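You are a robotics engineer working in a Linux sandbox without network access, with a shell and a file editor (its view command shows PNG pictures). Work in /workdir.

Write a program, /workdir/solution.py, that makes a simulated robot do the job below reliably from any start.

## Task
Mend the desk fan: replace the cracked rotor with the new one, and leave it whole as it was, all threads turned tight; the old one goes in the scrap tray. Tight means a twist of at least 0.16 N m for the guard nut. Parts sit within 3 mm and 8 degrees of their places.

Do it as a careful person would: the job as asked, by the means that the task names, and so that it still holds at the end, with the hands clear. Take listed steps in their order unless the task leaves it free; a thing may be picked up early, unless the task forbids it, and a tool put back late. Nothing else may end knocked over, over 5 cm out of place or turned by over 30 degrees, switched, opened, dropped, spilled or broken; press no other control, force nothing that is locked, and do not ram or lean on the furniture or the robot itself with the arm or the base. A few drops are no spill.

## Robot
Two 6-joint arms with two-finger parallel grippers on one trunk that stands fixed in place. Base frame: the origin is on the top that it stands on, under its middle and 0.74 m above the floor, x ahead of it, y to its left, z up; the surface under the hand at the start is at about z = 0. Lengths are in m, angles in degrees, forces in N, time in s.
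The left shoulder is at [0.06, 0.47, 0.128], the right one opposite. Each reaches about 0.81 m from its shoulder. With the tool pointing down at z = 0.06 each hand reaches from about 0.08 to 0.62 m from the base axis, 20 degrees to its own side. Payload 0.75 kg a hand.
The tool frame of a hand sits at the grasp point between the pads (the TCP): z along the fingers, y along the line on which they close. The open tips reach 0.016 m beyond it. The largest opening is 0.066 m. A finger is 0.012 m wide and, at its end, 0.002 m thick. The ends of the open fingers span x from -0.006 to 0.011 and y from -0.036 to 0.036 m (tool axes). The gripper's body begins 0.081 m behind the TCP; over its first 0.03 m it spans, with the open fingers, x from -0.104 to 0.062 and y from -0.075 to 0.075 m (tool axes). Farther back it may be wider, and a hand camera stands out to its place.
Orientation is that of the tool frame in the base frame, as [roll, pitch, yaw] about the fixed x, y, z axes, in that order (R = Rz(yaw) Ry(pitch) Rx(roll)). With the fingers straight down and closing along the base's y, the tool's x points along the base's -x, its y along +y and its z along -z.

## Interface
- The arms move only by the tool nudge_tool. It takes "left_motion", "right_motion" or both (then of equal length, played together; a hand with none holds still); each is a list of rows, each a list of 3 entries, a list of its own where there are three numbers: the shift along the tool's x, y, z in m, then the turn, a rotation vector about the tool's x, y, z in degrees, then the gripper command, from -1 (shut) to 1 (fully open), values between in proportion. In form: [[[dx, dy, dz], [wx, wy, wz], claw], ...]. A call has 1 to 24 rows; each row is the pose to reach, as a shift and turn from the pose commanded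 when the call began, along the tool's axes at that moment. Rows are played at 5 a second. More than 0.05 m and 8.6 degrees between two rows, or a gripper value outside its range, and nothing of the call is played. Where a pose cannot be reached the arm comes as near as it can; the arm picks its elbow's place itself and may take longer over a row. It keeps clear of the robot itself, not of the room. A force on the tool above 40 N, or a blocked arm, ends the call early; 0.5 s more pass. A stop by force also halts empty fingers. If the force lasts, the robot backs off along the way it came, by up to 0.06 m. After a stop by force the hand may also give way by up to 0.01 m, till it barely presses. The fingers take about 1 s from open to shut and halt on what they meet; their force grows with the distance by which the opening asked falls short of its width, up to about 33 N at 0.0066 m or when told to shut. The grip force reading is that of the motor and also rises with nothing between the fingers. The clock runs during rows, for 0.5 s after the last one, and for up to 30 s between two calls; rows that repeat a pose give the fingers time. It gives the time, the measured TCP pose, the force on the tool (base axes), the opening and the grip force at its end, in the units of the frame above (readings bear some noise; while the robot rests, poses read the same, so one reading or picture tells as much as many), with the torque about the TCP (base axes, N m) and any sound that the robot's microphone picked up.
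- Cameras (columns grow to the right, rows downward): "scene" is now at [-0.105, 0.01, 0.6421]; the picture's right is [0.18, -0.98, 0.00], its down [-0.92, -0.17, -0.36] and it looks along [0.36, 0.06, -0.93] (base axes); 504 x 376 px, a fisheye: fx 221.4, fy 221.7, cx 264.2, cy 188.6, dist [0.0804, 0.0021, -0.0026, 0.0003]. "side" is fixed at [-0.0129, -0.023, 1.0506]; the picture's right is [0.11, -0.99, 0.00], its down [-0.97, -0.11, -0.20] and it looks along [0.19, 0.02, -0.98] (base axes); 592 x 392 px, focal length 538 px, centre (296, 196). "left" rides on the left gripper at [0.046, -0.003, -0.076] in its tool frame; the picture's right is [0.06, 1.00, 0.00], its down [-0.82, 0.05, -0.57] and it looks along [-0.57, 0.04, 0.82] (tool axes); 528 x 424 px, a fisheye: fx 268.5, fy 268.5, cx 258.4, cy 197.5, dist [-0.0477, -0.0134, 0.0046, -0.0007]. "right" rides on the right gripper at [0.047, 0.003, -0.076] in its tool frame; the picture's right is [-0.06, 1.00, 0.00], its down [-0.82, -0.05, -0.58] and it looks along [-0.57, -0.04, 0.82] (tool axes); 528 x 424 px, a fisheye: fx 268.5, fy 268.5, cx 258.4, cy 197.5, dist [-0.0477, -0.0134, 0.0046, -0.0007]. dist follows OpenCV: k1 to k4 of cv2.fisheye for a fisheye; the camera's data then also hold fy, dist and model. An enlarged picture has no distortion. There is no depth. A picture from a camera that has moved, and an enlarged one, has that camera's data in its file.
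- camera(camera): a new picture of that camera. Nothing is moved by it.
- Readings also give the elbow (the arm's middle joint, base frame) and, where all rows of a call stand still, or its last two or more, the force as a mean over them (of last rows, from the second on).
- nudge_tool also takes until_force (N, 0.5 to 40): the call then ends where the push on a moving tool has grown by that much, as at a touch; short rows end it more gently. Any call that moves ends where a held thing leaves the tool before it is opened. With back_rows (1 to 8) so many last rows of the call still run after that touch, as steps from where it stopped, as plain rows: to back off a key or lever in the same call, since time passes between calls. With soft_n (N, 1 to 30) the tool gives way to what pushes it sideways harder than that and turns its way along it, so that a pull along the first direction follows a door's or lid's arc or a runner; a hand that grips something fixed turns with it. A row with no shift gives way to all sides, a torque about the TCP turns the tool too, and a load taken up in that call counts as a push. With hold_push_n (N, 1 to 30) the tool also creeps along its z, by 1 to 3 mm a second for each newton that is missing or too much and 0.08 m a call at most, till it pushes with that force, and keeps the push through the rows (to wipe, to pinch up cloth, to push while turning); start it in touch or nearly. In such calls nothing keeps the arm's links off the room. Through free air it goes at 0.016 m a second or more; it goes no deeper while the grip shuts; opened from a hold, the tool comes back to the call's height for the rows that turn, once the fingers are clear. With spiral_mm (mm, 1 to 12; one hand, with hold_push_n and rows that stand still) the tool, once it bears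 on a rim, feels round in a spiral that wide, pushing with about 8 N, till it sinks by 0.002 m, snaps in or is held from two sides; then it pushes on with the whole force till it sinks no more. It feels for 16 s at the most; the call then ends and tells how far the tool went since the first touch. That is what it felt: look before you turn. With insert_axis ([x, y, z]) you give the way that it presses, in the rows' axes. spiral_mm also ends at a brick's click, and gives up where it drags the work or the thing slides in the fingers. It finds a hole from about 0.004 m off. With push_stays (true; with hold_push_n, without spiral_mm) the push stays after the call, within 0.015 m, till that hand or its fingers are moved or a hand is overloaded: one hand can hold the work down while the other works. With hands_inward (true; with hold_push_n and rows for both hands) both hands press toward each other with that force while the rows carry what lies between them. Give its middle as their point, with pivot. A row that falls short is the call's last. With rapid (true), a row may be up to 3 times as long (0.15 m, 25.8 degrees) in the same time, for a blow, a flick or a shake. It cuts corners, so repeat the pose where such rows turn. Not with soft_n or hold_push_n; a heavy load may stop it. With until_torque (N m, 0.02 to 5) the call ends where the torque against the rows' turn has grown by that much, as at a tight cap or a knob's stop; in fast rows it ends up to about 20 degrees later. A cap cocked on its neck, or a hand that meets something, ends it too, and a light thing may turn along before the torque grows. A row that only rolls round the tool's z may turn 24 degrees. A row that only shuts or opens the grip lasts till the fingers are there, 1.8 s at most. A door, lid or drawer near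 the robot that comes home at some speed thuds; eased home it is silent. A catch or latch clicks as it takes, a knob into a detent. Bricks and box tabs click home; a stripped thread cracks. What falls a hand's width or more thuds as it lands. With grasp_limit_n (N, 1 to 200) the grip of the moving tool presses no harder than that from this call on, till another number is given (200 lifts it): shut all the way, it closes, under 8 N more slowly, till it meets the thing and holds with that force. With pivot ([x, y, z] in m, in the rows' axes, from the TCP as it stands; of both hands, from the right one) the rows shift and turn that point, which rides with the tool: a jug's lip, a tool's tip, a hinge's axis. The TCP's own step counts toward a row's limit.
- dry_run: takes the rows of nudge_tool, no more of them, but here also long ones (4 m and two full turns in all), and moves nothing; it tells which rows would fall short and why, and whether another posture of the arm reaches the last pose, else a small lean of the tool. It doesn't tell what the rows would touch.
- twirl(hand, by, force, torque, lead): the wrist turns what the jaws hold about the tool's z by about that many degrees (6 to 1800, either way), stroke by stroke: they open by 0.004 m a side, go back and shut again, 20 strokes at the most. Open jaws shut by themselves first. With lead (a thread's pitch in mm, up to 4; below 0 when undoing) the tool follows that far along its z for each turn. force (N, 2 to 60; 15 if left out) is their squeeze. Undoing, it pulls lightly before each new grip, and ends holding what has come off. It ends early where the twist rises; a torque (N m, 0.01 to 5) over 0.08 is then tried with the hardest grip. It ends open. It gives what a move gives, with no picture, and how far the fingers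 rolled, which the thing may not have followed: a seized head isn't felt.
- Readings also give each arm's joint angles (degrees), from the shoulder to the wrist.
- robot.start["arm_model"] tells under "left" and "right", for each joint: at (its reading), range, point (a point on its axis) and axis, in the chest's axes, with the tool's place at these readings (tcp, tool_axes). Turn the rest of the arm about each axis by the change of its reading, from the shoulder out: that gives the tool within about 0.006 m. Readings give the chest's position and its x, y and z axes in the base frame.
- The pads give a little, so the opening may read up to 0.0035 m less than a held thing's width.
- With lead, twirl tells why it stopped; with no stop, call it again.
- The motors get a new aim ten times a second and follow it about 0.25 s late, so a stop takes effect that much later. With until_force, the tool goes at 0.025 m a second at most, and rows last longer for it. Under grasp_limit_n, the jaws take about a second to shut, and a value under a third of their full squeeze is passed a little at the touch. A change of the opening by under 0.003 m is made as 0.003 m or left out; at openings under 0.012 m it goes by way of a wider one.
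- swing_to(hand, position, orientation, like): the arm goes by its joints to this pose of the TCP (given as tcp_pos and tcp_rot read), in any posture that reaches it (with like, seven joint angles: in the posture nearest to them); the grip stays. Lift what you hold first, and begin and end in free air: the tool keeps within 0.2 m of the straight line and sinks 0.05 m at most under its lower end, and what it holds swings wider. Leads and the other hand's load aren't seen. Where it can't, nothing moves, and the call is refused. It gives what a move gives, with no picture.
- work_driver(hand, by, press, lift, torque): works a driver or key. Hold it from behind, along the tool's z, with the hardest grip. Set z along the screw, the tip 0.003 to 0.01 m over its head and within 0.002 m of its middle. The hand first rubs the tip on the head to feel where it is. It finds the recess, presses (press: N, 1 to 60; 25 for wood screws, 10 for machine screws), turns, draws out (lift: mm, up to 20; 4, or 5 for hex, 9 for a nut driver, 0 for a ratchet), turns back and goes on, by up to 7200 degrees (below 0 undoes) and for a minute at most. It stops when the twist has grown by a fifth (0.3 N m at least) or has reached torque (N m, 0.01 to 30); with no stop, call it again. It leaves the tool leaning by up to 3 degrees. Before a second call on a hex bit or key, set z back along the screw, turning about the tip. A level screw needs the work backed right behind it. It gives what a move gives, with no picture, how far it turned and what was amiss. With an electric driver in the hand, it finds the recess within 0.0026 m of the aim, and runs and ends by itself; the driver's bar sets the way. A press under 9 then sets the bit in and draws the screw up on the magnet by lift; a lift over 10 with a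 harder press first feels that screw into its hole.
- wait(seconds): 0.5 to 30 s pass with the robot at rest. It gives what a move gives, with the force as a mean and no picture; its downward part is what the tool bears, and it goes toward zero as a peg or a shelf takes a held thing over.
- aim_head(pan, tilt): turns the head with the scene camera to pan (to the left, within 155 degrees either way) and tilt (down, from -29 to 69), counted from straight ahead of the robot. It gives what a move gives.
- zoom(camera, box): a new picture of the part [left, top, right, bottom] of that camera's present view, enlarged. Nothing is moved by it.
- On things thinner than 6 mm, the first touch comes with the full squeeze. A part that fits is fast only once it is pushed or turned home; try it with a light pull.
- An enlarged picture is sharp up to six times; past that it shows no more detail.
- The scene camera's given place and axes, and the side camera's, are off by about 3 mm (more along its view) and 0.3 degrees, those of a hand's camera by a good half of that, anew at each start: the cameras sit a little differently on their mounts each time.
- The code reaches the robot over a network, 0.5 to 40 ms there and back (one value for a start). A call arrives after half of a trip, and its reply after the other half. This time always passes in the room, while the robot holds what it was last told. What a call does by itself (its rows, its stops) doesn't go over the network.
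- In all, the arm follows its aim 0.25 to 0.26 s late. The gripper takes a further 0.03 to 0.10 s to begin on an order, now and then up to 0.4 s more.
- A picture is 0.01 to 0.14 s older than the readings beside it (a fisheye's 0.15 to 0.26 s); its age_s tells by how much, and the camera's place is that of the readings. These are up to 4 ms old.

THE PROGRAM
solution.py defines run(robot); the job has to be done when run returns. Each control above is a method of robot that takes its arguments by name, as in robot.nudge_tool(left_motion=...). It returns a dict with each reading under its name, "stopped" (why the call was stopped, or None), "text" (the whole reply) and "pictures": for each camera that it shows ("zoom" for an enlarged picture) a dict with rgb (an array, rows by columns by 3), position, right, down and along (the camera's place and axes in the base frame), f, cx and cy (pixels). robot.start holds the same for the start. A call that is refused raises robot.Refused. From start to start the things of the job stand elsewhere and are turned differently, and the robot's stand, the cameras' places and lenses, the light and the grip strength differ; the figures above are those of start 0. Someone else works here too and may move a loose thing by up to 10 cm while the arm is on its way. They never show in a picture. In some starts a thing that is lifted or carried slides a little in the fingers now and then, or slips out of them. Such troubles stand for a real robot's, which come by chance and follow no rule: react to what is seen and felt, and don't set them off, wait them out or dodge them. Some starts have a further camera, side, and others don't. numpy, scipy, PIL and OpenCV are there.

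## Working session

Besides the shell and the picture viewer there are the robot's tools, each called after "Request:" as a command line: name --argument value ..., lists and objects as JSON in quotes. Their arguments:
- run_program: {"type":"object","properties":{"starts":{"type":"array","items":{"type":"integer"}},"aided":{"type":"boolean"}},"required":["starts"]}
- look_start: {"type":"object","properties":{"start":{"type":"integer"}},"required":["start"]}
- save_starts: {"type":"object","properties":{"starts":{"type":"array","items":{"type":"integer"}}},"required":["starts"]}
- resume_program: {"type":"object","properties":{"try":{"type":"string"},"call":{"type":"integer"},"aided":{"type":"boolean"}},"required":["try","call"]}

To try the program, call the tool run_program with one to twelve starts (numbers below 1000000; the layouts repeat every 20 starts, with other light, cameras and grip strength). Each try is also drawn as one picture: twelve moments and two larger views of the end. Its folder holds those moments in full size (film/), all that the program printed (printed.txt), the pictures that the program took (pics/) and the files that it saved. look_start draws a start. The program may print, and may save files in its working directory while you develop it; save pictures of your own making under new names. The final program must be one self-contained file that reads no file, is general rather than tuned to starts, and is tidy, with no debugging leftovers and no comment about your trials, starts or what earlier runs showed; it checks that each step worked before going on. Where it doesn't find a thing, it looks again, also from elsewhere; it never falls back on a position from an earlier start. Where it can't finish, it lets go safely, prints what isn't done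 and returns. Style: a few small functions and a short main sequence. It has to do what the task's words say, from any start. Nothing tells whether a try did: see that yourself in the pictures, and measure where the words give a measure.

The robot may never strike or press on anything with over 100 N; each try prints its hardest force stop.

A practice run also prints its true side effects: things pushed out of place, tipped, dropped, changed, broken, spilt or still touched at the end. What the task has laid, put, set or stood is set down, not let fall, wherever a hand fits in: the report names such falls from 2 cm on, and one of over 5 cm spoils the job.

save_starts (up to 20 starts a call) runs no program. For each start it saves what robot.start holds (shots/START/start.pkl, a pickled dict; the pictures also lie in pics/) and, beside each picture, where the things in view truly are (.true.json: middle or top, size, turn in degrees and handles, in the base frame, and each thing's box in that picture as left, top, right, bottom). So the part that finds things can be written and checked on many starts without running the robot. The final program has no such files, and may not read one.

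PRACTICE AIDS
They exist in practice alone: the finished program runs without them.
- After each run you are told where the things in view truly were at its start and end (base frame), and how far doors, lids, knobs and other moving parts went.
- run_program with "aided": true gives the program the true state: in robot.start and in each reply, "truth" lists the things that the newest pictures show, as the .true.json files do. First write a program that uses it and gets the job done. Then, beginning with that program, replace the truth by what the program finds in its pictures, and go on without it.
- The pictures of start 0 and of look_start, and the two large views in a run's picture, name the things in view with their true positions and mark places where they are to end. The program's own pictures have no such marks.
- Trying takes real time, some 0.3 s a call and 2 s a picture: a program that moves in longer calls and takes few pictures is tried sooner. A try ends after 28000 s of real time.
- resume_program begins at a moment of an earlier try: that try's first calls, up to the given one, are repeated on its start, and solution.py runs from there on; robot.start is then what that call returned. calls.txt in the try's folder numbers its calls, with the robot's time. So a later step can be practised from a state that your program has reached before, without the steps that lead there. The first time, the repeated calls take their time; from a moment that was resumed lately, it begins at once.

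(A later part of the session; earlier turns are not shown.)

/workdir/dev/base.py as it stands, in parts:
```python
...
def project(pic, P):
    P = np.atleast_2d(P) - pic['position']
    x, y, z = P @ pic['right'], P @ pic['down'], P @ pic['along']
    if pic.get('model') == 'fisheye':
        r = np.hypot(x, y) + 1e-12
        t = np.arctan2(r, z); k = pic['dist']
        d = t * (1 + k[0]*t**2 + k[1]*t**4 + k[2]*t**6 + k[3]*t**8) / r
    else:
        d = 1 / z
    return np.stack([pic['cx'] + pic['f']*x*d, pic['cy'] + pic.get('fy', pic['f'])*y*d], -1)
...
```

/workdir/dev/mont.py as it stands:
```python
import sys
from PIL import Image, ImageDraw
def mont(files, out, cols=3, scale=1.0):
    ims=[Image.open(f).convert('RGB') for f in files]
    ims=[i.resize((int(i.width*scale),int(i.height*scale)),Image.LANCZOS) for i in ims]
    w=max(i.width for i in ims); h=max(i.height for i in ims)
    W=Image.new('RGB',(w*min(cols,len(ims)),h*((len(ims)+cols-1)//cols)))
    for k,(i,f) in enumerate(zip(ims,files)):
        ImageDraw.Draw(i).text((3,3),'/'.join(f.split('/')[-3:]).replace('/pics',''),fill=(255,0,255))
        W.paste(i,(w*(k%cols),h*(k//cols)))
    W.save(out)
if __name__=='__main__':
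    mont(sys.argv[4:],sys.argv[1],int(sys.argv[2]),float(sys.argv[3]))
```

```bash
cd /workdir; head -28 runs/003_start1/printed.txt | cut -c1-330; P=runs/003_start1/pics; ls $P | grep png | tr '\n' ' '; python3 dev/mont.py /tmp/b.png 4 0.9 $(ls $P/*.png | tail -n +5)
```

```text
left cmd [0.3  0.35 0.3 ] err [ 0.0018 -0.0043  0.    ] rot [-0.2  0.1 -0.1] F [9.8, -5.9, 6.8] None [27.2, -14.7, 0.0, 91.9, 0.1, 103.4, 27.0] []
every row is in reach
right hand would fall short: row 1 (row 1: joint 5 at its end (1 is at the shoulder); short by 0.841 m and 0.0 degrees; no clear posture reaches the last pose from here)
right cmd [0.292 0.001 0.18 ] err [ 0.     -0.0029  0.0029] rot [ 0.  0. -0.] F [-9.2, -20.5, -6.0] None [63.7, 36.5, 0.0, 44.2, 0.0, 99.4, 63.6] []
right cmd [0.292 0.001 0.18 ] err [ 0.0006 -0.0004  0.001 ] rot [ 0.1 -0.2 -0.4] F [4.6, 9.3, 6.3] None [63.8, 37.1, 0.0, 43.5, -0.1, 99.3, -26.0] []
right cmd [ 0.237 -0.07   0.15 ] err [ 0.0003 -0.0002 -0.0108] rot [-1.2  0.4  0.2] F [7.9, 15.9, 2.2] None [66.2, 17.6, 0.0, 83.4, -0.2, 80.3, -24.0] []
right cmd [ 0.237 -0.07   0.15 ] err [ 0.0003 -0.0003 -0.0104] rot [-1.2  0.3  0.4] F [3.3, 8.8, -2.8] None [66.2, 17.5, 0.0, 83.4, -0.2, 80.3, 20.8] []
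right cmd [ 0.237 -0.07   0.15 ] err [ 0.0003 -0.0003 -0.0096] rot [-1.1  0.3  0.3] F [3.4, 8.5, -3.0] None [66.2, 17.4, 0.0, 83.4, -0.2, 80.3, 65.8] []
right cmd [ 0.237 -0.07   0.15 ] err [ 0.0002 -0.0003 -0.0087] rot [-1.1  0.2  0.3] F [0.8, 2.0, -5.7] None [66.2, 17.3, 0.0, 83.4, -0.2, 80.3, 110.9] []
right cmd [ 0.237 -0.07   0.15 ] err [ 0.     -0.0005 -0.0084] rot [-0.9  0.2  0.4] F [7.4, 16.5, 2.1] None [66.2, 17.1, 0.0, 83.6, -0.2, 80.1, 155.8] []
right cmd [ 0.237 -0.07   0.15 ] err [ 0.0001 -0.0005 -0.0078] rot [-0.9  0.1 -0.2] F [0.5, 2.3, -5.3] None [66.2, 17.1, 0.0, 83.5, -0.2, 80.2, 66.4] []
right cmd [ 0.238 -0.07   0.15 ] err [-0.0009 -0.0006 -0.0075] rot [-0.9  0.1  0.1] F [-0.1, 1.3, -4.7] None [66.2, 17.1, 0.0, 83.5, -0.2, 80.3, 66.1] []
right cmd [ 0.239 -0.07   0.15 ] err [-0.0015 -0.0006 -0.007 ] rot [-0.8  0.1  0.2] F [-0.4, 2.4, -4.4] None [66.1, 17.0, 0.0, 83.5, -0.2, 80.3, 65.9] []
right cmd [ 0.24 -0.07  0.15] err [-0.0014 -0.0006 -0.0064] rot [-0.7  0.1  0.2] F [-2.5, -3.7, -6.5] None [66.0, 17.0, 0.0, 83.4, -0.2, 80.3, 65.8] []
right cmd [ 0.241 -0.07   0.15 ] err [-0.0012 -0.0011 -0.0059] rot [-0.7 -0.   0.2] F [-1.6, -1.1, -5.4] None [65.8, 17.0, 0.0, 83.3, -0.2, 80.3, 65.6] []
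right cmd [ 0.242 -0.07   0.15 ] err [-0.0017 -0.0009 -0.0054] rot [-0.6 -0.   0.2] F [-1.8, -4.7, -6.2] None [65.8, 17.0, 0.0, 83.2, -0.2, 80.4, 65.6] []
right cmd [ 0.241 -0.07   0.15 ] err [-0.0007 -0.0009 -0.0051] rot [-0.6 -0.   0.2] F [-0.7, -0.2, -3.7] None [65.8, 17.0, 0.0, 83.2, -0.2, 80.5, 65.6] []
right cmd [ 0.24 -0.07  0.15] err [ 0.0004 -0.0008 -0.0047] rot [-0.6 -0.   0.2] F [-0.1, -3.6, -5.1] None [65.8, 17.0, 0.0, 83.1, -0.2, 80.5, 65.6] []
right cmd [ 0.239 -0.07   0.15 ] err [ 0.0005 -0.0004 -0.0045] rot [-0.6 -0.   0.2] F [3.0, 4.9, -1.3] None [65.9, 17.0, 0.0, 83.1, -0.2, 80.5, 65.7] []
right cmd [ 0.238 -0.07   0.15 ] err [ 0.0004  0.     -0.0043] rot [-0.6 -0.   0.2] F [2.4, 3.9, -1.7] None [66.0, 16.9, 0.0, 83.1, -0.2, 80.5, 65.8] []
right cmd [ 0.237 -0.07   0.15 ] err [ 0.0014  0.     -0.0042] rot [-0.6 -0.   0.2] F [2.8, 3.5, -1.4] None [66.1, 16.9, 0.0, 83.1, -0.2, 80.5, 65.8] []
right cmd [ 0.236 -0.07   0.15 ] err [ 0.0015  0.0003 -0.004 ] rot [-0.6 -0.   0.3] F [2.9, 3.6, -2.8] None [66.2, 16.9, 0.0, 83.1, -0.2, 80.5, 65.9] []
right cmd [ 0.236 -0.069  0.15 ] err [ 0.0014 -0.0007 -0.0039] rot [-0.5 -0.   0.3] F [2.8, 5.4, 0.3] None [66.2, 16.9, 0.0, 83.1, -0.2, 80.5, 65.9] []
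right cmd [ 0.236 -0.068  0.15 ] err [ 0.001  -0.0015 -0.0038] rot [-0.5 -0.   0.3] F [-0.2, -1.8, -3.4] None [66.3, 16.9, 0.0, 83.1, -0.2, 80.5, 66.0] []
right cmd [ 0.236 -0.067  0.15 ] err [ 0.0005 -0.0018 -0.0031] rot [-0.4 -0.1  0.3] F [-2.4, -5.9, -6.1] None [66.3, 16.9, 0.0, 83.0, -0.2, 80.5, 66.1] []
right cmd [ 0.236 -0.066  0.15 ] err [ 0.0005 -0.0022 -0.0027] rot [-0.3 -0.1  0.3] F [-2.3, -8.0, -4.4] None [66.4, 16.9, 0.0, 82.9, -0.2, 80.5, 66.1] []
right cmd [ 0.236 -0.065  0.15 ] err [ 0.0009 -0.0018 -0.0008] rot [ 0.  -0.3  0.3] F [-3.9, -10.7, -4.8] None [66.4, 16.9, 0.0, 82.5, -0.2, 80.6, 66.1] []
right cmd [ 0.236 -0.066  0.15 ] err [ 0.0009 -0.0007 -0.0007] rot [ 0.  -0.3  0.3] F [-0.4, -0.1, -0.3] None [66.4, 16.9, 0.0, 82.5, -0.2, 80.6, 66.1] []
000_left.png 000_right.png 000_scene.png 000_side.png 005_right.png 006_zoom.png 009_right.png 010_zoom.png 012_right.png 014_right.png 017_right.png 018_zoom.png 020_right.png 022_right.png 023_zoom.png 058_right.png 061_right.png 063_right.png 065_right.png 
```

View /tmp/b.png

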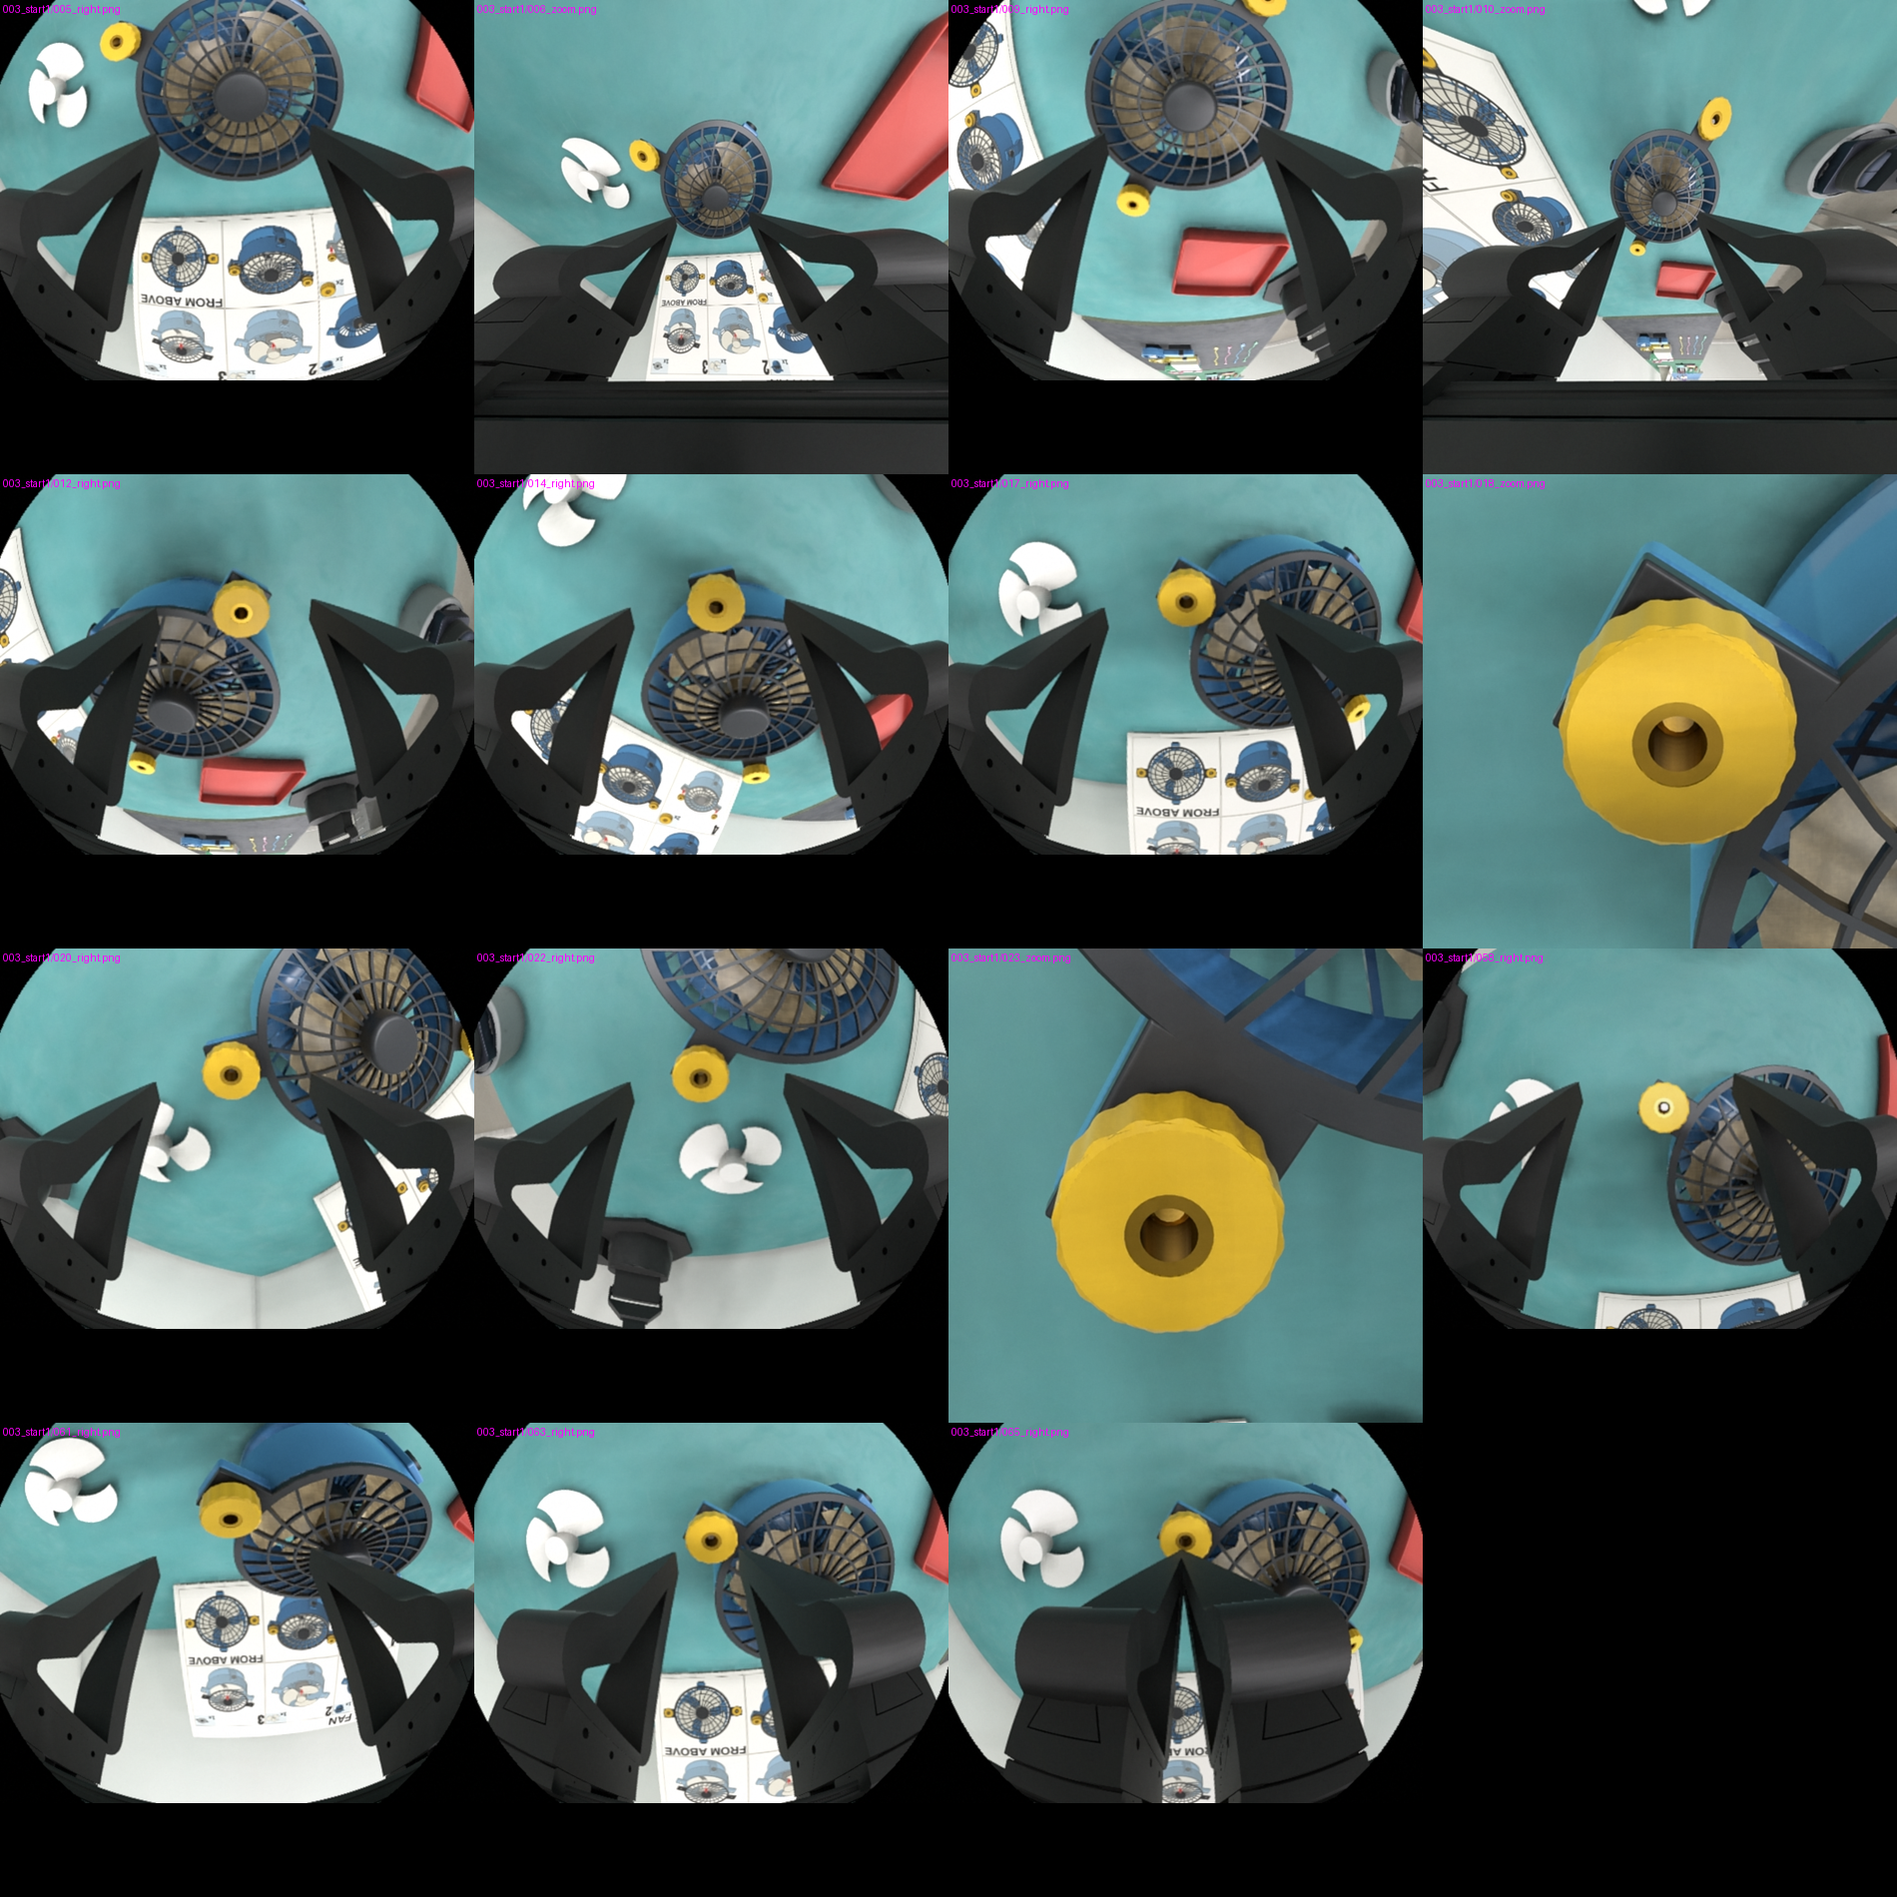

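```bash
cd /workdir; cat > dev/io.py <<'EOF'
EOF
rm dev/io.py; cat > dev/util.py <<'EOF'
import json, numpy as np, cv2
from PIL import Image
def load(path):
    path = path.replace('.png','').replace('.json','')
    p = json.load(open(path+'.json'))
    for k in ('position','right','down','along','dist'):
        if k in p: p[k] = np.array(p[k])
    p['rgb'] = np.array(Image.open(path+'.png').convert('RGB'))
    return p
EOF
python3 - <<'EOF'
import sys; sys.path.insert(0,'dev')
from util import *
import pickle
from scipy.spatial.transform import Rotation as Rot
for i in range(20):
    s=pickle.load(open(f'shots/{i}/start.pkl','rb'))
    out=[]
    for c in ('left','right'):
        p=s['pictures'][c]; R=Rot.from_euler('xyz',s[c+'_tcp_rot'],degrees=True).as_matrix()
        im=p['rgb'].reshape(-1,3).astype(float)
        m=(im[:,1]>1.2*im[:,0])&(im[:,1]>70)&(im[:,2]<1.2*im[:,1])
        out+=[(R.T@(p['position']-s[c+'_tcp_pos'])).round(3),(R.T@p['along']).round(2),p['f'],p['rgb'].shape[:2],np.median(im[m],0)]
    p=s['pictures']['scene']
    print(i,*out,p['f'],p['rgb'].shape[:2],p.get('model'))
EOF
```

```text
0 [ 0.046 -0.002 -0.077] [-0.57  0.04  0.82] 268.5 (424, 528) [121. 185. 177.] [ 0.047  0.003 -0.075] [-0.57 -0.03  0.82] 268.5 (424, 528) [ 94. 151. 144.] 221.4 (376, 504) fisheye
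1 [ 0.047 -0.002 -0.076] [-0.58  0.03  0.82] 268.5 (424, 528) [112. 175. 176.] [ 0.046  0.003 -0.075] [-0.58 -0.04  0.82] 268.5 (424, 528) [106. 167. 166.] 221.4 (376, 504) fisheye
2 [ 0.046 -0.003 -0.077] [-0.57  0.03  0.82] 268.5 (424, 528) [114. 169. 162.] [ 0.047  0.003 -0.075] [-0.57 -0.04  0.82] 268.5 (424, 528) [ 95. 155. 151.] 221.4 (376, 504) fisheye
3 [ 0.046 -0.003 -0.077] [-0.57  0.03  0.82] 268.5 (424, 528) [104. 162. 152.] [ 0.047  0.002 -0.075] [-0.57 -0.03  0.82] 268.5 (424, 528) [111. 178. 168.] 221.4 (376, 504) fisheye
4 [ 0.047 -0.003 -0.076] [-0.57  0.03  0.82] 268.5 (424, 528) [ 96. 155. 155.] [ 0.047  0.003 -0.075] [-0.58 -0.03  0.82] 268.5 (424, 528) [ 91. 157. 161.] 221.4 (376, 504) fisheye
5 [ 0.048 -0.003 -0.077] [-0.57  0.04  0.82] 268.5 (424, 528) [113. 167. 158.] [ 0.046  0.003 -0.075] [-0.57 -0.03  0.82] 268.5 (424, 528) [111. 172. 168.] 221.4 (376, 504) fisheye
6 [ 0.047 -0.004 -0.077] [-0.57  0.03  0.82] 268.5 (424, 528) [116. 175. 167.] [ 0.046  0.004 -0.075] [-0.57 -0.03  0.82] 268.5 (424, 528) [106. 161. 152.] 221.4 (376, 504) fisheye
7 [ 0.046 -0.003 -0.077] [-0.57  0.03  0.82] 268.5 (424, 528) [ 89. 139. 136.] [ 0.047  0.003 -0.075] [-0.57 -0.04  0.82] 268.5 (424, 528) [107. 169. 165.] 221.4 (376, 504) fisheye
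8 [ 0.047 -0.002 -0.077] [-0.57  0.03  0.82] 268.5 (424, 528) [118. 179. 169.] [ 0.047  0.003 -0.075] [-0.57 -0.03  0.82] 268.5 (424, 528) [102. 163. 158.] 221.4 (376, 504) fisheye
9 [ 0.046 -0.002 -0.077] [-0.57  0.03  0.82] 268.5 (424, 528) [112. 161. 150.] [ 0.046  0.003 -0.076] [-0.57 -0.04  0.82] 268.5 (424, 528) [131. 197. 182.] 221.4 (376, 504) fisheye
10 [ 0.047 -0.003 -0.077] [-0.57  0.03  0.82] 268.5 (424, 528) [131. 185. 176.] [ 0.046  0.003 -0.075] [-0.57 -0.03  0.82] 268.5 (424, 528) [122. 178. 168.] 221.4 (376, 504) fisheye
11 [ 0.047 -0.003 -0.076] [-0.57  0.03  0.82] 268.5 (424, 528) [ 94. 154. 156.] [ 0.046  0.004 -0.075] [-0.58 -0.04  0.82] 268.5 (424, 528) [ 78. 132. 134.] 221.4 (376, 504) fisheye
12 [ 0.047 -0.003 -0.077] [-0.57  0.03  0.82] 268.5 (424, 528) [101. 162. 165.] [ 0.046  0.003 -0.075] [-0.57 -0.03  0.82] 268.5 (424, 528) [ 71. 121. 121.] 221.4 (376, 504) fisheye
13 [ 0.046 -0.003 -0.076] [-0.58  0.03  0.82] 268.5 (424, 528) [111. 168. 160.] [ 0.047  0.003 -0.075] [-0.58 -0.04  0.82] 268.5 (424, 528) [ 98. 148. 136.] 221.4 (376, 504) fisheye
14 [ 0.047 -0.002 -0.077] [-0.57  0.03  0.82] 268.5 (424, 528) [129. 185. 177.] [ 0.046  0.003 -0.075] [-0.57 -0.04  0.82] 268.5 (424, 528) [108. 169. 165.] 221.4 (376, 504) fisheye
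15 [ 0.046 -0.002 -0.077] [-0.57  0.03  0.82] 268.5 (424, 528) [ 90. 140. 134.] [ 0.046  0.002 -0.075] [-0.57 -0.03  0.82] 268.5 (424, 528) [ 79. 132. 135.] 221.4 (376, 504) fisheye
16 [ 0.046 -0.003 -0.077] [-0.57  0.04  0.82] 268.5 (424, 528) [120. 172. 155.] [ 0.047  0.002 -0.075] [-0.57 -0.04  0.82] 268.5 (424, 528) [ 93. 148. 136.] 221.4 (376, 504) fisheye
17 [ 0.047 -0.002 -0.077] [-0.57  0.03  0.82] 268.5 (424, 528) [116. 169. 153.] [ 0.046  0.003 -0.075] [-0.57 -0.03  0.82] 268.5 (424, 528) [ 96. 150. 139.] 221.4 (376, 504) fisheye
18 [ 0.046 -0.004 -0.077] [-0.57  0.03  0.82] 268.5 (424, 528) [112. 158. 144.] [ 0.047  0.003 -0.076] [-0.57 -0.03  0.82] 268.5 (424, 528) [ 88. 136. 127.] 221.4 (376, 504) fisheye
19 [ 0.046 -0.003 -0.077] [-0.58  0.03  0.82] 268.5 (424, 528) [111. 177. 173.] [ 0.047  0.003 -0.075] [-0.58 -0.04  0.82] 268.5 (424, 528) [117. 194. 192.] 221.4 (376, 504) fisheye
```

```bash
cd /workdir; cat > dev/vis0.py <<'EOF'
import numpy as np, cv2
from scipy.spatial.transform import Rotation as Rot
def project(pic, P):
    P = np.atleast_2d(P) - pic['position']
    x, y, z = P @ pic['right'], P @ pic['down'], P @ pic['along']
    if pic.get('model') == 'fisheye':
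        r = np.hypot(x, y) + 1e-12
        t = np.arctan2(r, z); k = pic['dist']
        d = t * (1 + k[0]*t**2 + k[1]*t**4 + k[2]*t**6 + k[3]*t**8) / r
    else:
        d = 1 / z
    return np.stack([pic['cx'] + pic['f']*x*d, pic['cy'] + pic.get('fy', pic['f'])*y*d], -1)
EOF
python3 - <<'EOF'
import sys; sys.path.insert(0,'dev')
from util import *; from vis0 import *
import pickle
s=pickle.load(open('shots/1/start.pkl','rb'))
p=s['pictures']['right']; R=Rot.from_euler('xyz',s['right_tcp_rot'],degrees=True).as_matrix()
cam=dict(p); cam['position']=R.T@(p['position']-s['right_tcp_pos'])
for k in ('right','down','along'): cam[k]=R.T@p[k]
ims=[]
for n,o in (('022',.066),('063',.0264),('065',0)):
    im=load(f'runs/003_start1/pics/{n}_right')['rgb'].astype(float)
    im=(255*(im/255)**.6).astype(np.uint8)
    im=cv2.resize(im,None,fx=2,fy=2,interpolation=cv2.INTER_CUBIC)
    for sg in (-1,1):
        for x in (-.006,0,.006,.011):
            for z in (.016,0,-.02,-.04):
                u=project(cam,[x,sg*o/2,z])[0]*2+.5
                cv2.circle(im,(int(u[0]),int(u[1])),2,(255,0,0) if x==0 else (0,0,255) if x<0 else (0,255,0),-1)
    ims.append(im[200:750,200:850])
Image.fromarray(np.hstack(ims)).save('/tmp/a.png')
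EOF
```

```text
(no output)
```

View /tmp/a.png

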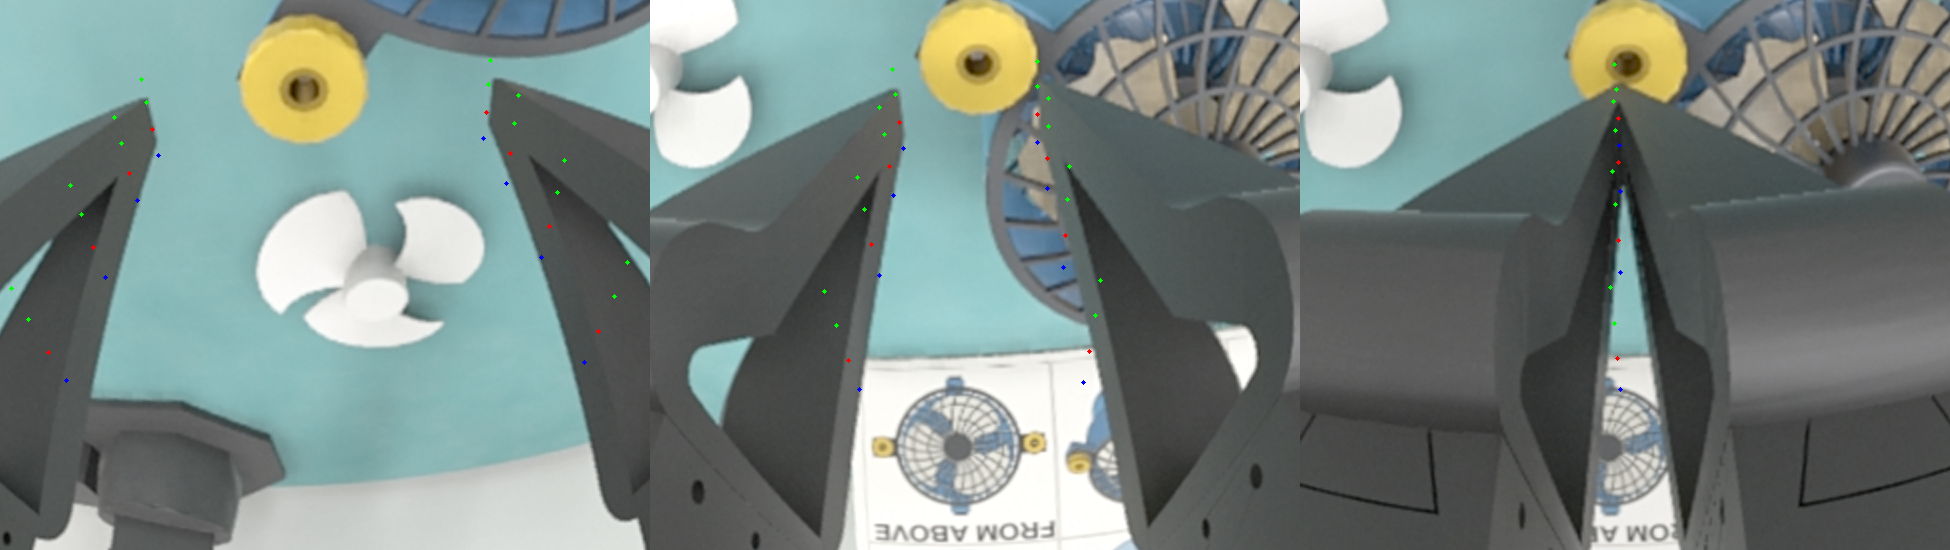

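```bash
cd /workdir; cat > dev/vis.py <<'EOF'
import cv2
import numpy as np
from scipy.spatial.transform import Rotation

UP = np.array([0.0, 0.0, 1.0])
MAT = np.array([105.0, 165.0, 160.0])

def turn(vector):
    return Rotation.from_rotvec(vector, degrees=True).as_matrix()

def pose(position=(0, 0, 0), rotation=np.eye(3)):
    T = np.eye(4)
    T[:3, :3], T[:3, 3] = rotation, position
    return T

def apply(T, points):
    return np.asarray(points) @ T[..., :3, :3].swapaxes(-1, -2) + T[..., :3, 3]

inv = np.linalg.inv

class View:
    def __init__(self, picture, tool=None, opening=0.0, gain=None):
        self.p, self.tool, self.opening = picture, tool, opening
        self.eye = np.array(picture['position'])
        self.axes = np.array([picture['right'], picture['down'], picture['along']])
        self.focal = np.array([picture['f'], picture.get('fy', picture['f'])])
        self.centre = np.array([picture['cx'], picture['cy']])
        self.k = picture['dist'] if picture.get('model') == 'fisheye' else None
        rgb = picture['rgb'].astype(np.float32)
        if gain is None:
            r, g, b = rgb.transpose(2, 0, 1)
            mat = (g > 1.2 * r) & (g > 50) & (b < 1.13 * g) & (b > 0.75 * g)
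            gain = MAT / np.median(rgb[mat], 0) if mat.sum() > 500 else np.ones(3)
        self.gain = gain
        self.rgb = (rgb * gain).astype(np.float32)

    def bend(self, t):
        k = self.k
        return t * (1 + t**2 * (k[0] + t**2 * (k[1] + t**2 * (k[2] + t**2 * k[3]))))

    def pixels(self, points):
        q = (np.asarray(points) - self.eye) @ self.axes.T
        if self.k is None:
            return self.centre + self.focal * q[..., :2] / q[..., 2:]
        r = np.linalg.norm(q[..., :2], axis=-1, keepdims=True) + 1e-12
        return self.centre + self.focal * q[..., :2] / r * self.bend(np.arctan2(r, q[..., 2:]))

    def rays(self, pixels):
        q = (np.asarray(pixels, float) - self.centre) / self.focal
        d = np.linalg.norm(q, axis=-1, keepdims=True) + 1e-12
        t = np.arctan(d)
        if self.k is not None:
            t = d.copy()
            for _ in range(12):
                t = np.clip(t + 0.8 * (d - self.bend(t)), 0, 1.5)
        return np.concatenate([q / d * np.sin(t), np.cos(t)], -1) @ self.axes

    def on_level(self, pixels, z):
        d = self.rays(pixels)
        return self.eye + d * (z - self.eye[2]) / d[..., 2:]

    def sample(self, pixels):
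        uv = np.asarray(pixels, np.float32).reshape(-1, pixels.shape[-2], 2)
        out = cv2.remap(self.rgb, uv[..., 0], uv[..., 1], cv2.INTER_LINEAR, borderMode=cv2.BORDER_REPLICATE)
        return out.reshape(pixels.shape[:-1] + (3,))

    def shows(self, points, margin=0.002):
        uv = self.pixels(points)
        size = np.array(self.rgb.shape[1::-1])
        ok = np.all((uv > 4) & (uv < size - 5), -1)
        if self.tool is None:
            return ok
        if self.k is not None:
            ok &= np.linalg.norm(uv - self.centre, axis=-1) < 0.93 * self.focal[0]
        eye = apply(inv(self.tool), self.eye)
        d = apply(inv(self.tool), points) - eye
        slope = d / np.maximum(-d[..., :1], 1e-6)
        front, back = eye + slope * (eye[0] - 0.006), eye + slope * (eye[0] + 0.009)
        out = np.abs(front[..., 1]) - self.opening / 2
        outline = np.maximum(0.016 - 1.4 * np.maximum(out, 0), -0.016) + 2.5 * margin
        finger = (np.abs(back[..., 1]) > self.opening / 2 - margin) & (front[..., 2] < outline)
        return ok & ~finger & (front[..., 2] > -0.062)

def circle(radius, z, colour, centre=(0, 0), count=72, inward=False):
    a = (np.arange(count) + 0.5) * 2 * np.pi / count
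    n = np.stack([np.cos(a), np.sin(a), 0 * a], 1)
    p = n * radius + [*centre, z]
    return np.hstack([p, np.cross(UP, n), -n if inward else n, np.tile(colour, (count, 1))])

def facing(edge, eye):
    return np.sum(edge[:, 6:9] * (eye - edge[:, :3]), 1) > 0

def line(a, b, out, colour, count=8):
    a, b = np.array(a, float), np.array(b, float)
    p = a + (b - a) * ((np.arange(count) + 0.5) / count)[:, None]
    return np.hstack([p, np.tile(np.r_[(b - a) / np.linalg.norm(b - a), out, colour], (count, 1))])

def cylinder(radius, low, high, colour, eye, centre=(0, 0), count=40):
    top, foot = circle(radius, high, colour, centre, count), circle(radius, low, colour, centre, count)
    parts = [top[~facing(top, eye)], foot[facing(foot, eye)]]
    d = eye[:2] - centre
    if np.linalg.norm(d) > 2 * radius:
        for a in np.arctan2(d[1], d[0]) + np.array([-1, 1]) * np.arccos(radius / np.linalg.norm(d)):
            n = np.array([np.cos(a), np.sin(a), 0])
            parts.append(line(n * radius + [*centre, low], n * radius + [*centre, high], n, colour, 3))
    return np.vstack(parts)

def image_edges(view, T, edges):
    p = apply(T, edges[:, :3])
    uv = view.pixels(p)
    along = view.pixels(apply(T, edges[:, :3] + 1e-4 * edges[:, 3:6])) - uv
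    out = view.pixels(apply(T, edges[:, :3] + 1e-4 * edges[:, 6:9])) - uv
    n = along[:, ::-1] * [1, -1] / (np.linalg.norm(along, axis=1, keepdims=True) + 1e-12)
    return uv, n * np.sign(np.sum(n * out, 1, keepdims=True))

def find_edges(view, uv, n, colours, reach):
    steps = np.arange(-reach - 1.5, reach + 1.6, 0.5)
    at = uv[:, None] + n[:, None] * steps[:, None]
    side = (n[:, ::-1] * [1, -1])[:, None]
    profile = sum(view.sample(at + s * side) for s in (-1, 0, 1)) / 3
    f = np.einsum('ijk,ik->ij', profile, colours)
    drop, steps = f[:, :-4] - f[:, 4:], steps[2:-2]
    peak = (drop[:, 1:-1] >= drop[:, :-2]) & (drop[:, 1:-1] > drop[:, 2:])
    best = 1 + np.argmax(np.minimum(drop[:, 1:-1], 1.5) * peak * (1 - 0.4 * (steps[1:-1] / reach)**2), 1)
    rows = np.arange(len(uv))
    a, b, c = (drop[rows, best + i] for i in (-1, 0, 1))
    shift = steps[best] + 0.25 * (a - c) / np.minimum(a - 2 * b + c, -1e-6)
    return shift, np.where(peak[rows, best - 1], b, 0)

def moved(T, x):
    return pose(T[:3, 3] + x[:3], turn(x[3:]) @ T[:3, :3])

def offset(T, base):
    return np.r_[T[:3, 3] - base[:3, 3], Rotation.from_matrix(T[:3, :3] @ base[:3, :3].T).as_rotvec(degrees=True)]

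def visible_edges(view, T, model):
    edges = model(apply(inv(T), view.eye))
    return edges[view.shows(apply(T, edges[:, :3]))]

def refine(view, T, model, spread, prior=None, reaches=(6, 4, 3, 2, 2), debug=None):
    prior = T if prior is None else prior
    steps = np.diag([1e-4] * 3 + [0.05] * 3)
    for reach in reaches:
        edges = visible_edges(view, T, model)
        if len(edges) < 8:
            return T, 0.0
        uv, n = image_edges(view, T, edges)
        shift, strength = find_edges(view, uv, n, edges[:, 9:], reach)
        J = np.stack([np.sum((view.pixels(apply(moved(T, s), edges[:, :3])) - uv) * n, 1) / s.sum() for s in steps], 1)
        x, soft = np.zeros(6), 1 / np.asarray(spread)**2
        for scale in np.geomspace(reach, max(0.5, reach / 4), 6):
            w = np.clip(2 * strength - 0.3, 0, 1) / (1 + ((shift - J @ x) / scale)**2)**2
            x = np.linalg.solve(J.T * w @ J + np.diag(soft), J.T * w @ shift - soft * offset(T, prior))
        T = moved(T, x)
    miss = shift - J @ x
    if debug is not None: debug.update(edges=edges, uv=uv, n=n, shift=shift, miss=miss, strength=strength, w=w, sd=np.sqrt(np.diag(inv(J.T * w @ J + np.diag(soft)))))
    return T, float(np.mean((np.abs(miss) < 1.0) & (strength > 0.25)))

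def search(view, T, model, span, step, keep=4):
    edges = visible_edges(view, T, model)
    if len(edges) < 8:
        return [T]
    edges = edges[::max(1, len(edges) // 120)]
    grid = np.stack(np.meshgrid(*[np.arange(-s, s + 1e-9, d) for s, d in zip(span, step)]), -1).reshape(-1, 3)
    _, n = image_edges(view, T, edges)
    uv = view.pixels(apply(T, edges[:, :3]) + grid[:, None])
    score = np.clip(np.einsum('ijk,jk->ij', view.sample(uv - 2.5 * n) - view.sample(uv + 2.5 * n), edges[:, 9:]), -0.5, 1).mean(1)
    found = []
    for _ in range(keep):
        best = grid[np.argmax(score)]
        found.append(pose(T[:3, 3] + best, T[:3, :3]))
        score[np.all(np.abs(grid - best) < 1.5 * np.array(step), 1)] = -1
    return found
EOF
cat > dev/draw.py <<'EOF'
import numpy as np, cv2
from PIL import Image
def draw(view, dbg, scale=2, crop=None, text=''):
    im=np.clip(view.rgb,0,255).astype(np.uint8)
    im=cv2.resize(im,None,fx=scale,fy=scale,interpolation=cv2.INTER_CUBIC)
    if 'uv' in dbg:
      for uv,n,s,m,st in zip(dbg['uv'],dbg['n'],dbg['shift'],dbg['miss'],dbg['strength']):
        q=((uv+n*(s-m)+.5)*scale-.5)
        cv2.circle(im,(int(round(q[0])),int(round(q[1]))),1,(0,255,0) if abs(m)<1 and st>.25 else (255,0,0),-1)
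    if crop: im=im[crop[1]*scale:crop[3]*scale,crop[0]*scale:crop[2]*scale].copy()
    cv2.putText(im,text,(3,14),0,.5,(255,0,255),1)
    return im
def sheet(ims,cols,path):
    h=max(i.shape[0] for i in ims); w=max(i.shape[1] for i in ims)
    W=np.zeros((h*((len(ims)+cols-1)//cols),w*min(cols,len(ims)),3),np.uint8)
    for k,i in enumerate(ims): W[k//cols*h:k//cols*h+i.shape[0],k%cols*w:k%cols*w+i.shape[1]]=i
    Image.fromarray(W).save(path)
EOF
cat > dev/t1.py <<'EOF'
import sys; sys.path.insert(0,'dev')
from util import *; from vis import *; from draw import *
import pickle,time
np.set_printoptions(precision=4,suppress=True,linewidth=200)
def toolof(pic,start,side):
    s=pickle.load(open(f'shots/{start}/start.pkl','rb')); p=s['pictures'][side]
    cam=lambda p: pose(p['position'],np.array([p['right'],p['down'],p['along']]).T)
    return cam(pic)@inv(cam(p))@pose(s[side+'_tcp_pos'],Rotation.from_euler('xyz',s[side+'_tcp_rot'],degrees=True).as_matrix())
GREY=np.array([1,0,-1])/30; YEL=np.array([1,0,-1])/80
G=dict(ro=.075,ri=.070,zt=0,rn=.0128,rk=.018,zk=.0125)
def model(eye):
    parts=[cylinder(G['ro'],G['zt']-.004,G['zt'],GREY,eye,count=120), circle(G['ri'],G['zt'],GREY,count=100,inward=True)]
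    parts[1]=parts[1][~facing(parts[1],eye)|True]
    parts[0]=parts[0][np.abs(parts[0][:,1])>.016]
    for x in (-.09,.09): parts.append(cylinder(G['rn'],0.0,.015,YEL,eye,(x,0)))
    return np.vstack(parts)
if __name__=='__main__':
  ims=[]
  for run,st,c,yaw,ns in (('002_start0',0,[.182,-.021,.099],-96,['009','011','014','016']),('003_start1',1,[.292,.001,.099],-127,['005','009','012','014','017','020','022','058'])):
    for n in ns:
        pic=load(f'runs/{run}/pics/{n}_right'); v=View(pic,toolof(pic,st,'right'),.066)
        T0=pose(c,turn([0,0,yaw])); t=time.time(); res=[]
        for T in search(v,T0,model,(.026,.026,.012),(.002,.002,.006)):
            d={}; T,q=refine(v,T,model,[.02]*3+[5]*3,T0,(8,6,4,3,2,2),d); res.append((q,T,d))
        q,T,d=max(res,key=lambda r:r[0])
        Tt=T0@inv(T)@v.tool
        print(n,round(q,2),'tool err',offset(Tt,v.tool).round(4),'sd',d['sd'].round(4),'rms',np.sqrt(np.average(d['miss']**2,weights=d['w'])).round(2),round(time.time()-t,2))
        ims.append(draw(v,d,2,(80,0,440,300),n))
  sheet(ims[::2],3,'/tmp/a.png')
EOF
python3 dev/t1.py
```

```text
009 0.69 tool err [ 0.0029  0.0024  0.0049  0.0529 -4.1476  0.8452] sd [0.0001 0.0003 0.0003 0.6278 0.3092 0.1883] rms 0.21 0.15
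011 0.55 tool err [ 0.0033  0.004   0.0048 -0.376  -3.948   1.5332] sd [0.0001 0.0003 0.0002 0.412  0.2137 0.1842] rms 0.21 0.21
014 0.55 tool err [ 0.002   0.0034  0.0044 -0.232  -3.1094  1.9608] sd [0.0004 0.0004 0.0003 0.6408 0.6026 0.3827] rms 0.2 0.14
016 0.5 tool err [ 0.0033  0.003   0.0043 -1.6238 -2.4692  1.8501] sd [0.0002 0.0003 0.0002 0.4732 0.3542 0.2372] rms 0.24 0.23
005 0.66 tool err [ 0.0005 -0.0025  0.0005 -0.2535 -1.6399 -3.3815] sd [0.0003 0.0004 0.0002 0.6043 0.5431 0.3852] rms 0.19 0.15
009 0.68 tool err [ 0.004  -0.0023  0.0009 -0.6084 -0.1108 -3.3896] sd [0.0002 0.0002 0.0003 0.3481 0.3576 0.1655] rms 0.22 0.16
012 0.59 tool err [ 0.0039 -0.0034  0.0002 -0.379  -0.437  -3.0936] sd [0.0001 0.0002 0.0004 0.2447 0.2384 0.1195] rms 0.22 0.16
014 0.56 tool err [ 0.0022 -0.0031  0.0002 -0.6291 -0.8437 -3.2184] sd [0.0003 0.0002 0.0003 0.1889 0.2544 0.1234] rms 0.25 0.12
017 0.7 tool err [ 0.0008 -0.0024  0.0001 -0.928  -2.9119 -3.0367] sd [0.0001 0.0001 0.0003 0.2763 0.2516 0.1765] rms 0.27 0.16
020 0.77 tool err [ 0.002   0.0016  0.0013 -4.7121  0.0023 -3.6936] sd [0.0002 0.0002 0.0006 0.7659 0.546  0.1685] rms 0.2 0.12
022 0.67 tool err [ 0.002  -0.0053 -0.0032  3.6977 -1.915  -3.3808] sd [0.0003 0.0003 0.0012 1.4079 0.6209 0.4274] rms 0.2 0.12
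058 0.67 tool err [-0.     -0.0034 -0.0011 -2.1261 -1.4041 -2.8701] sd [0.0002 0.0001 0.0003 0.4347 0.3455 0.2275] rms 0.21 0.17
```

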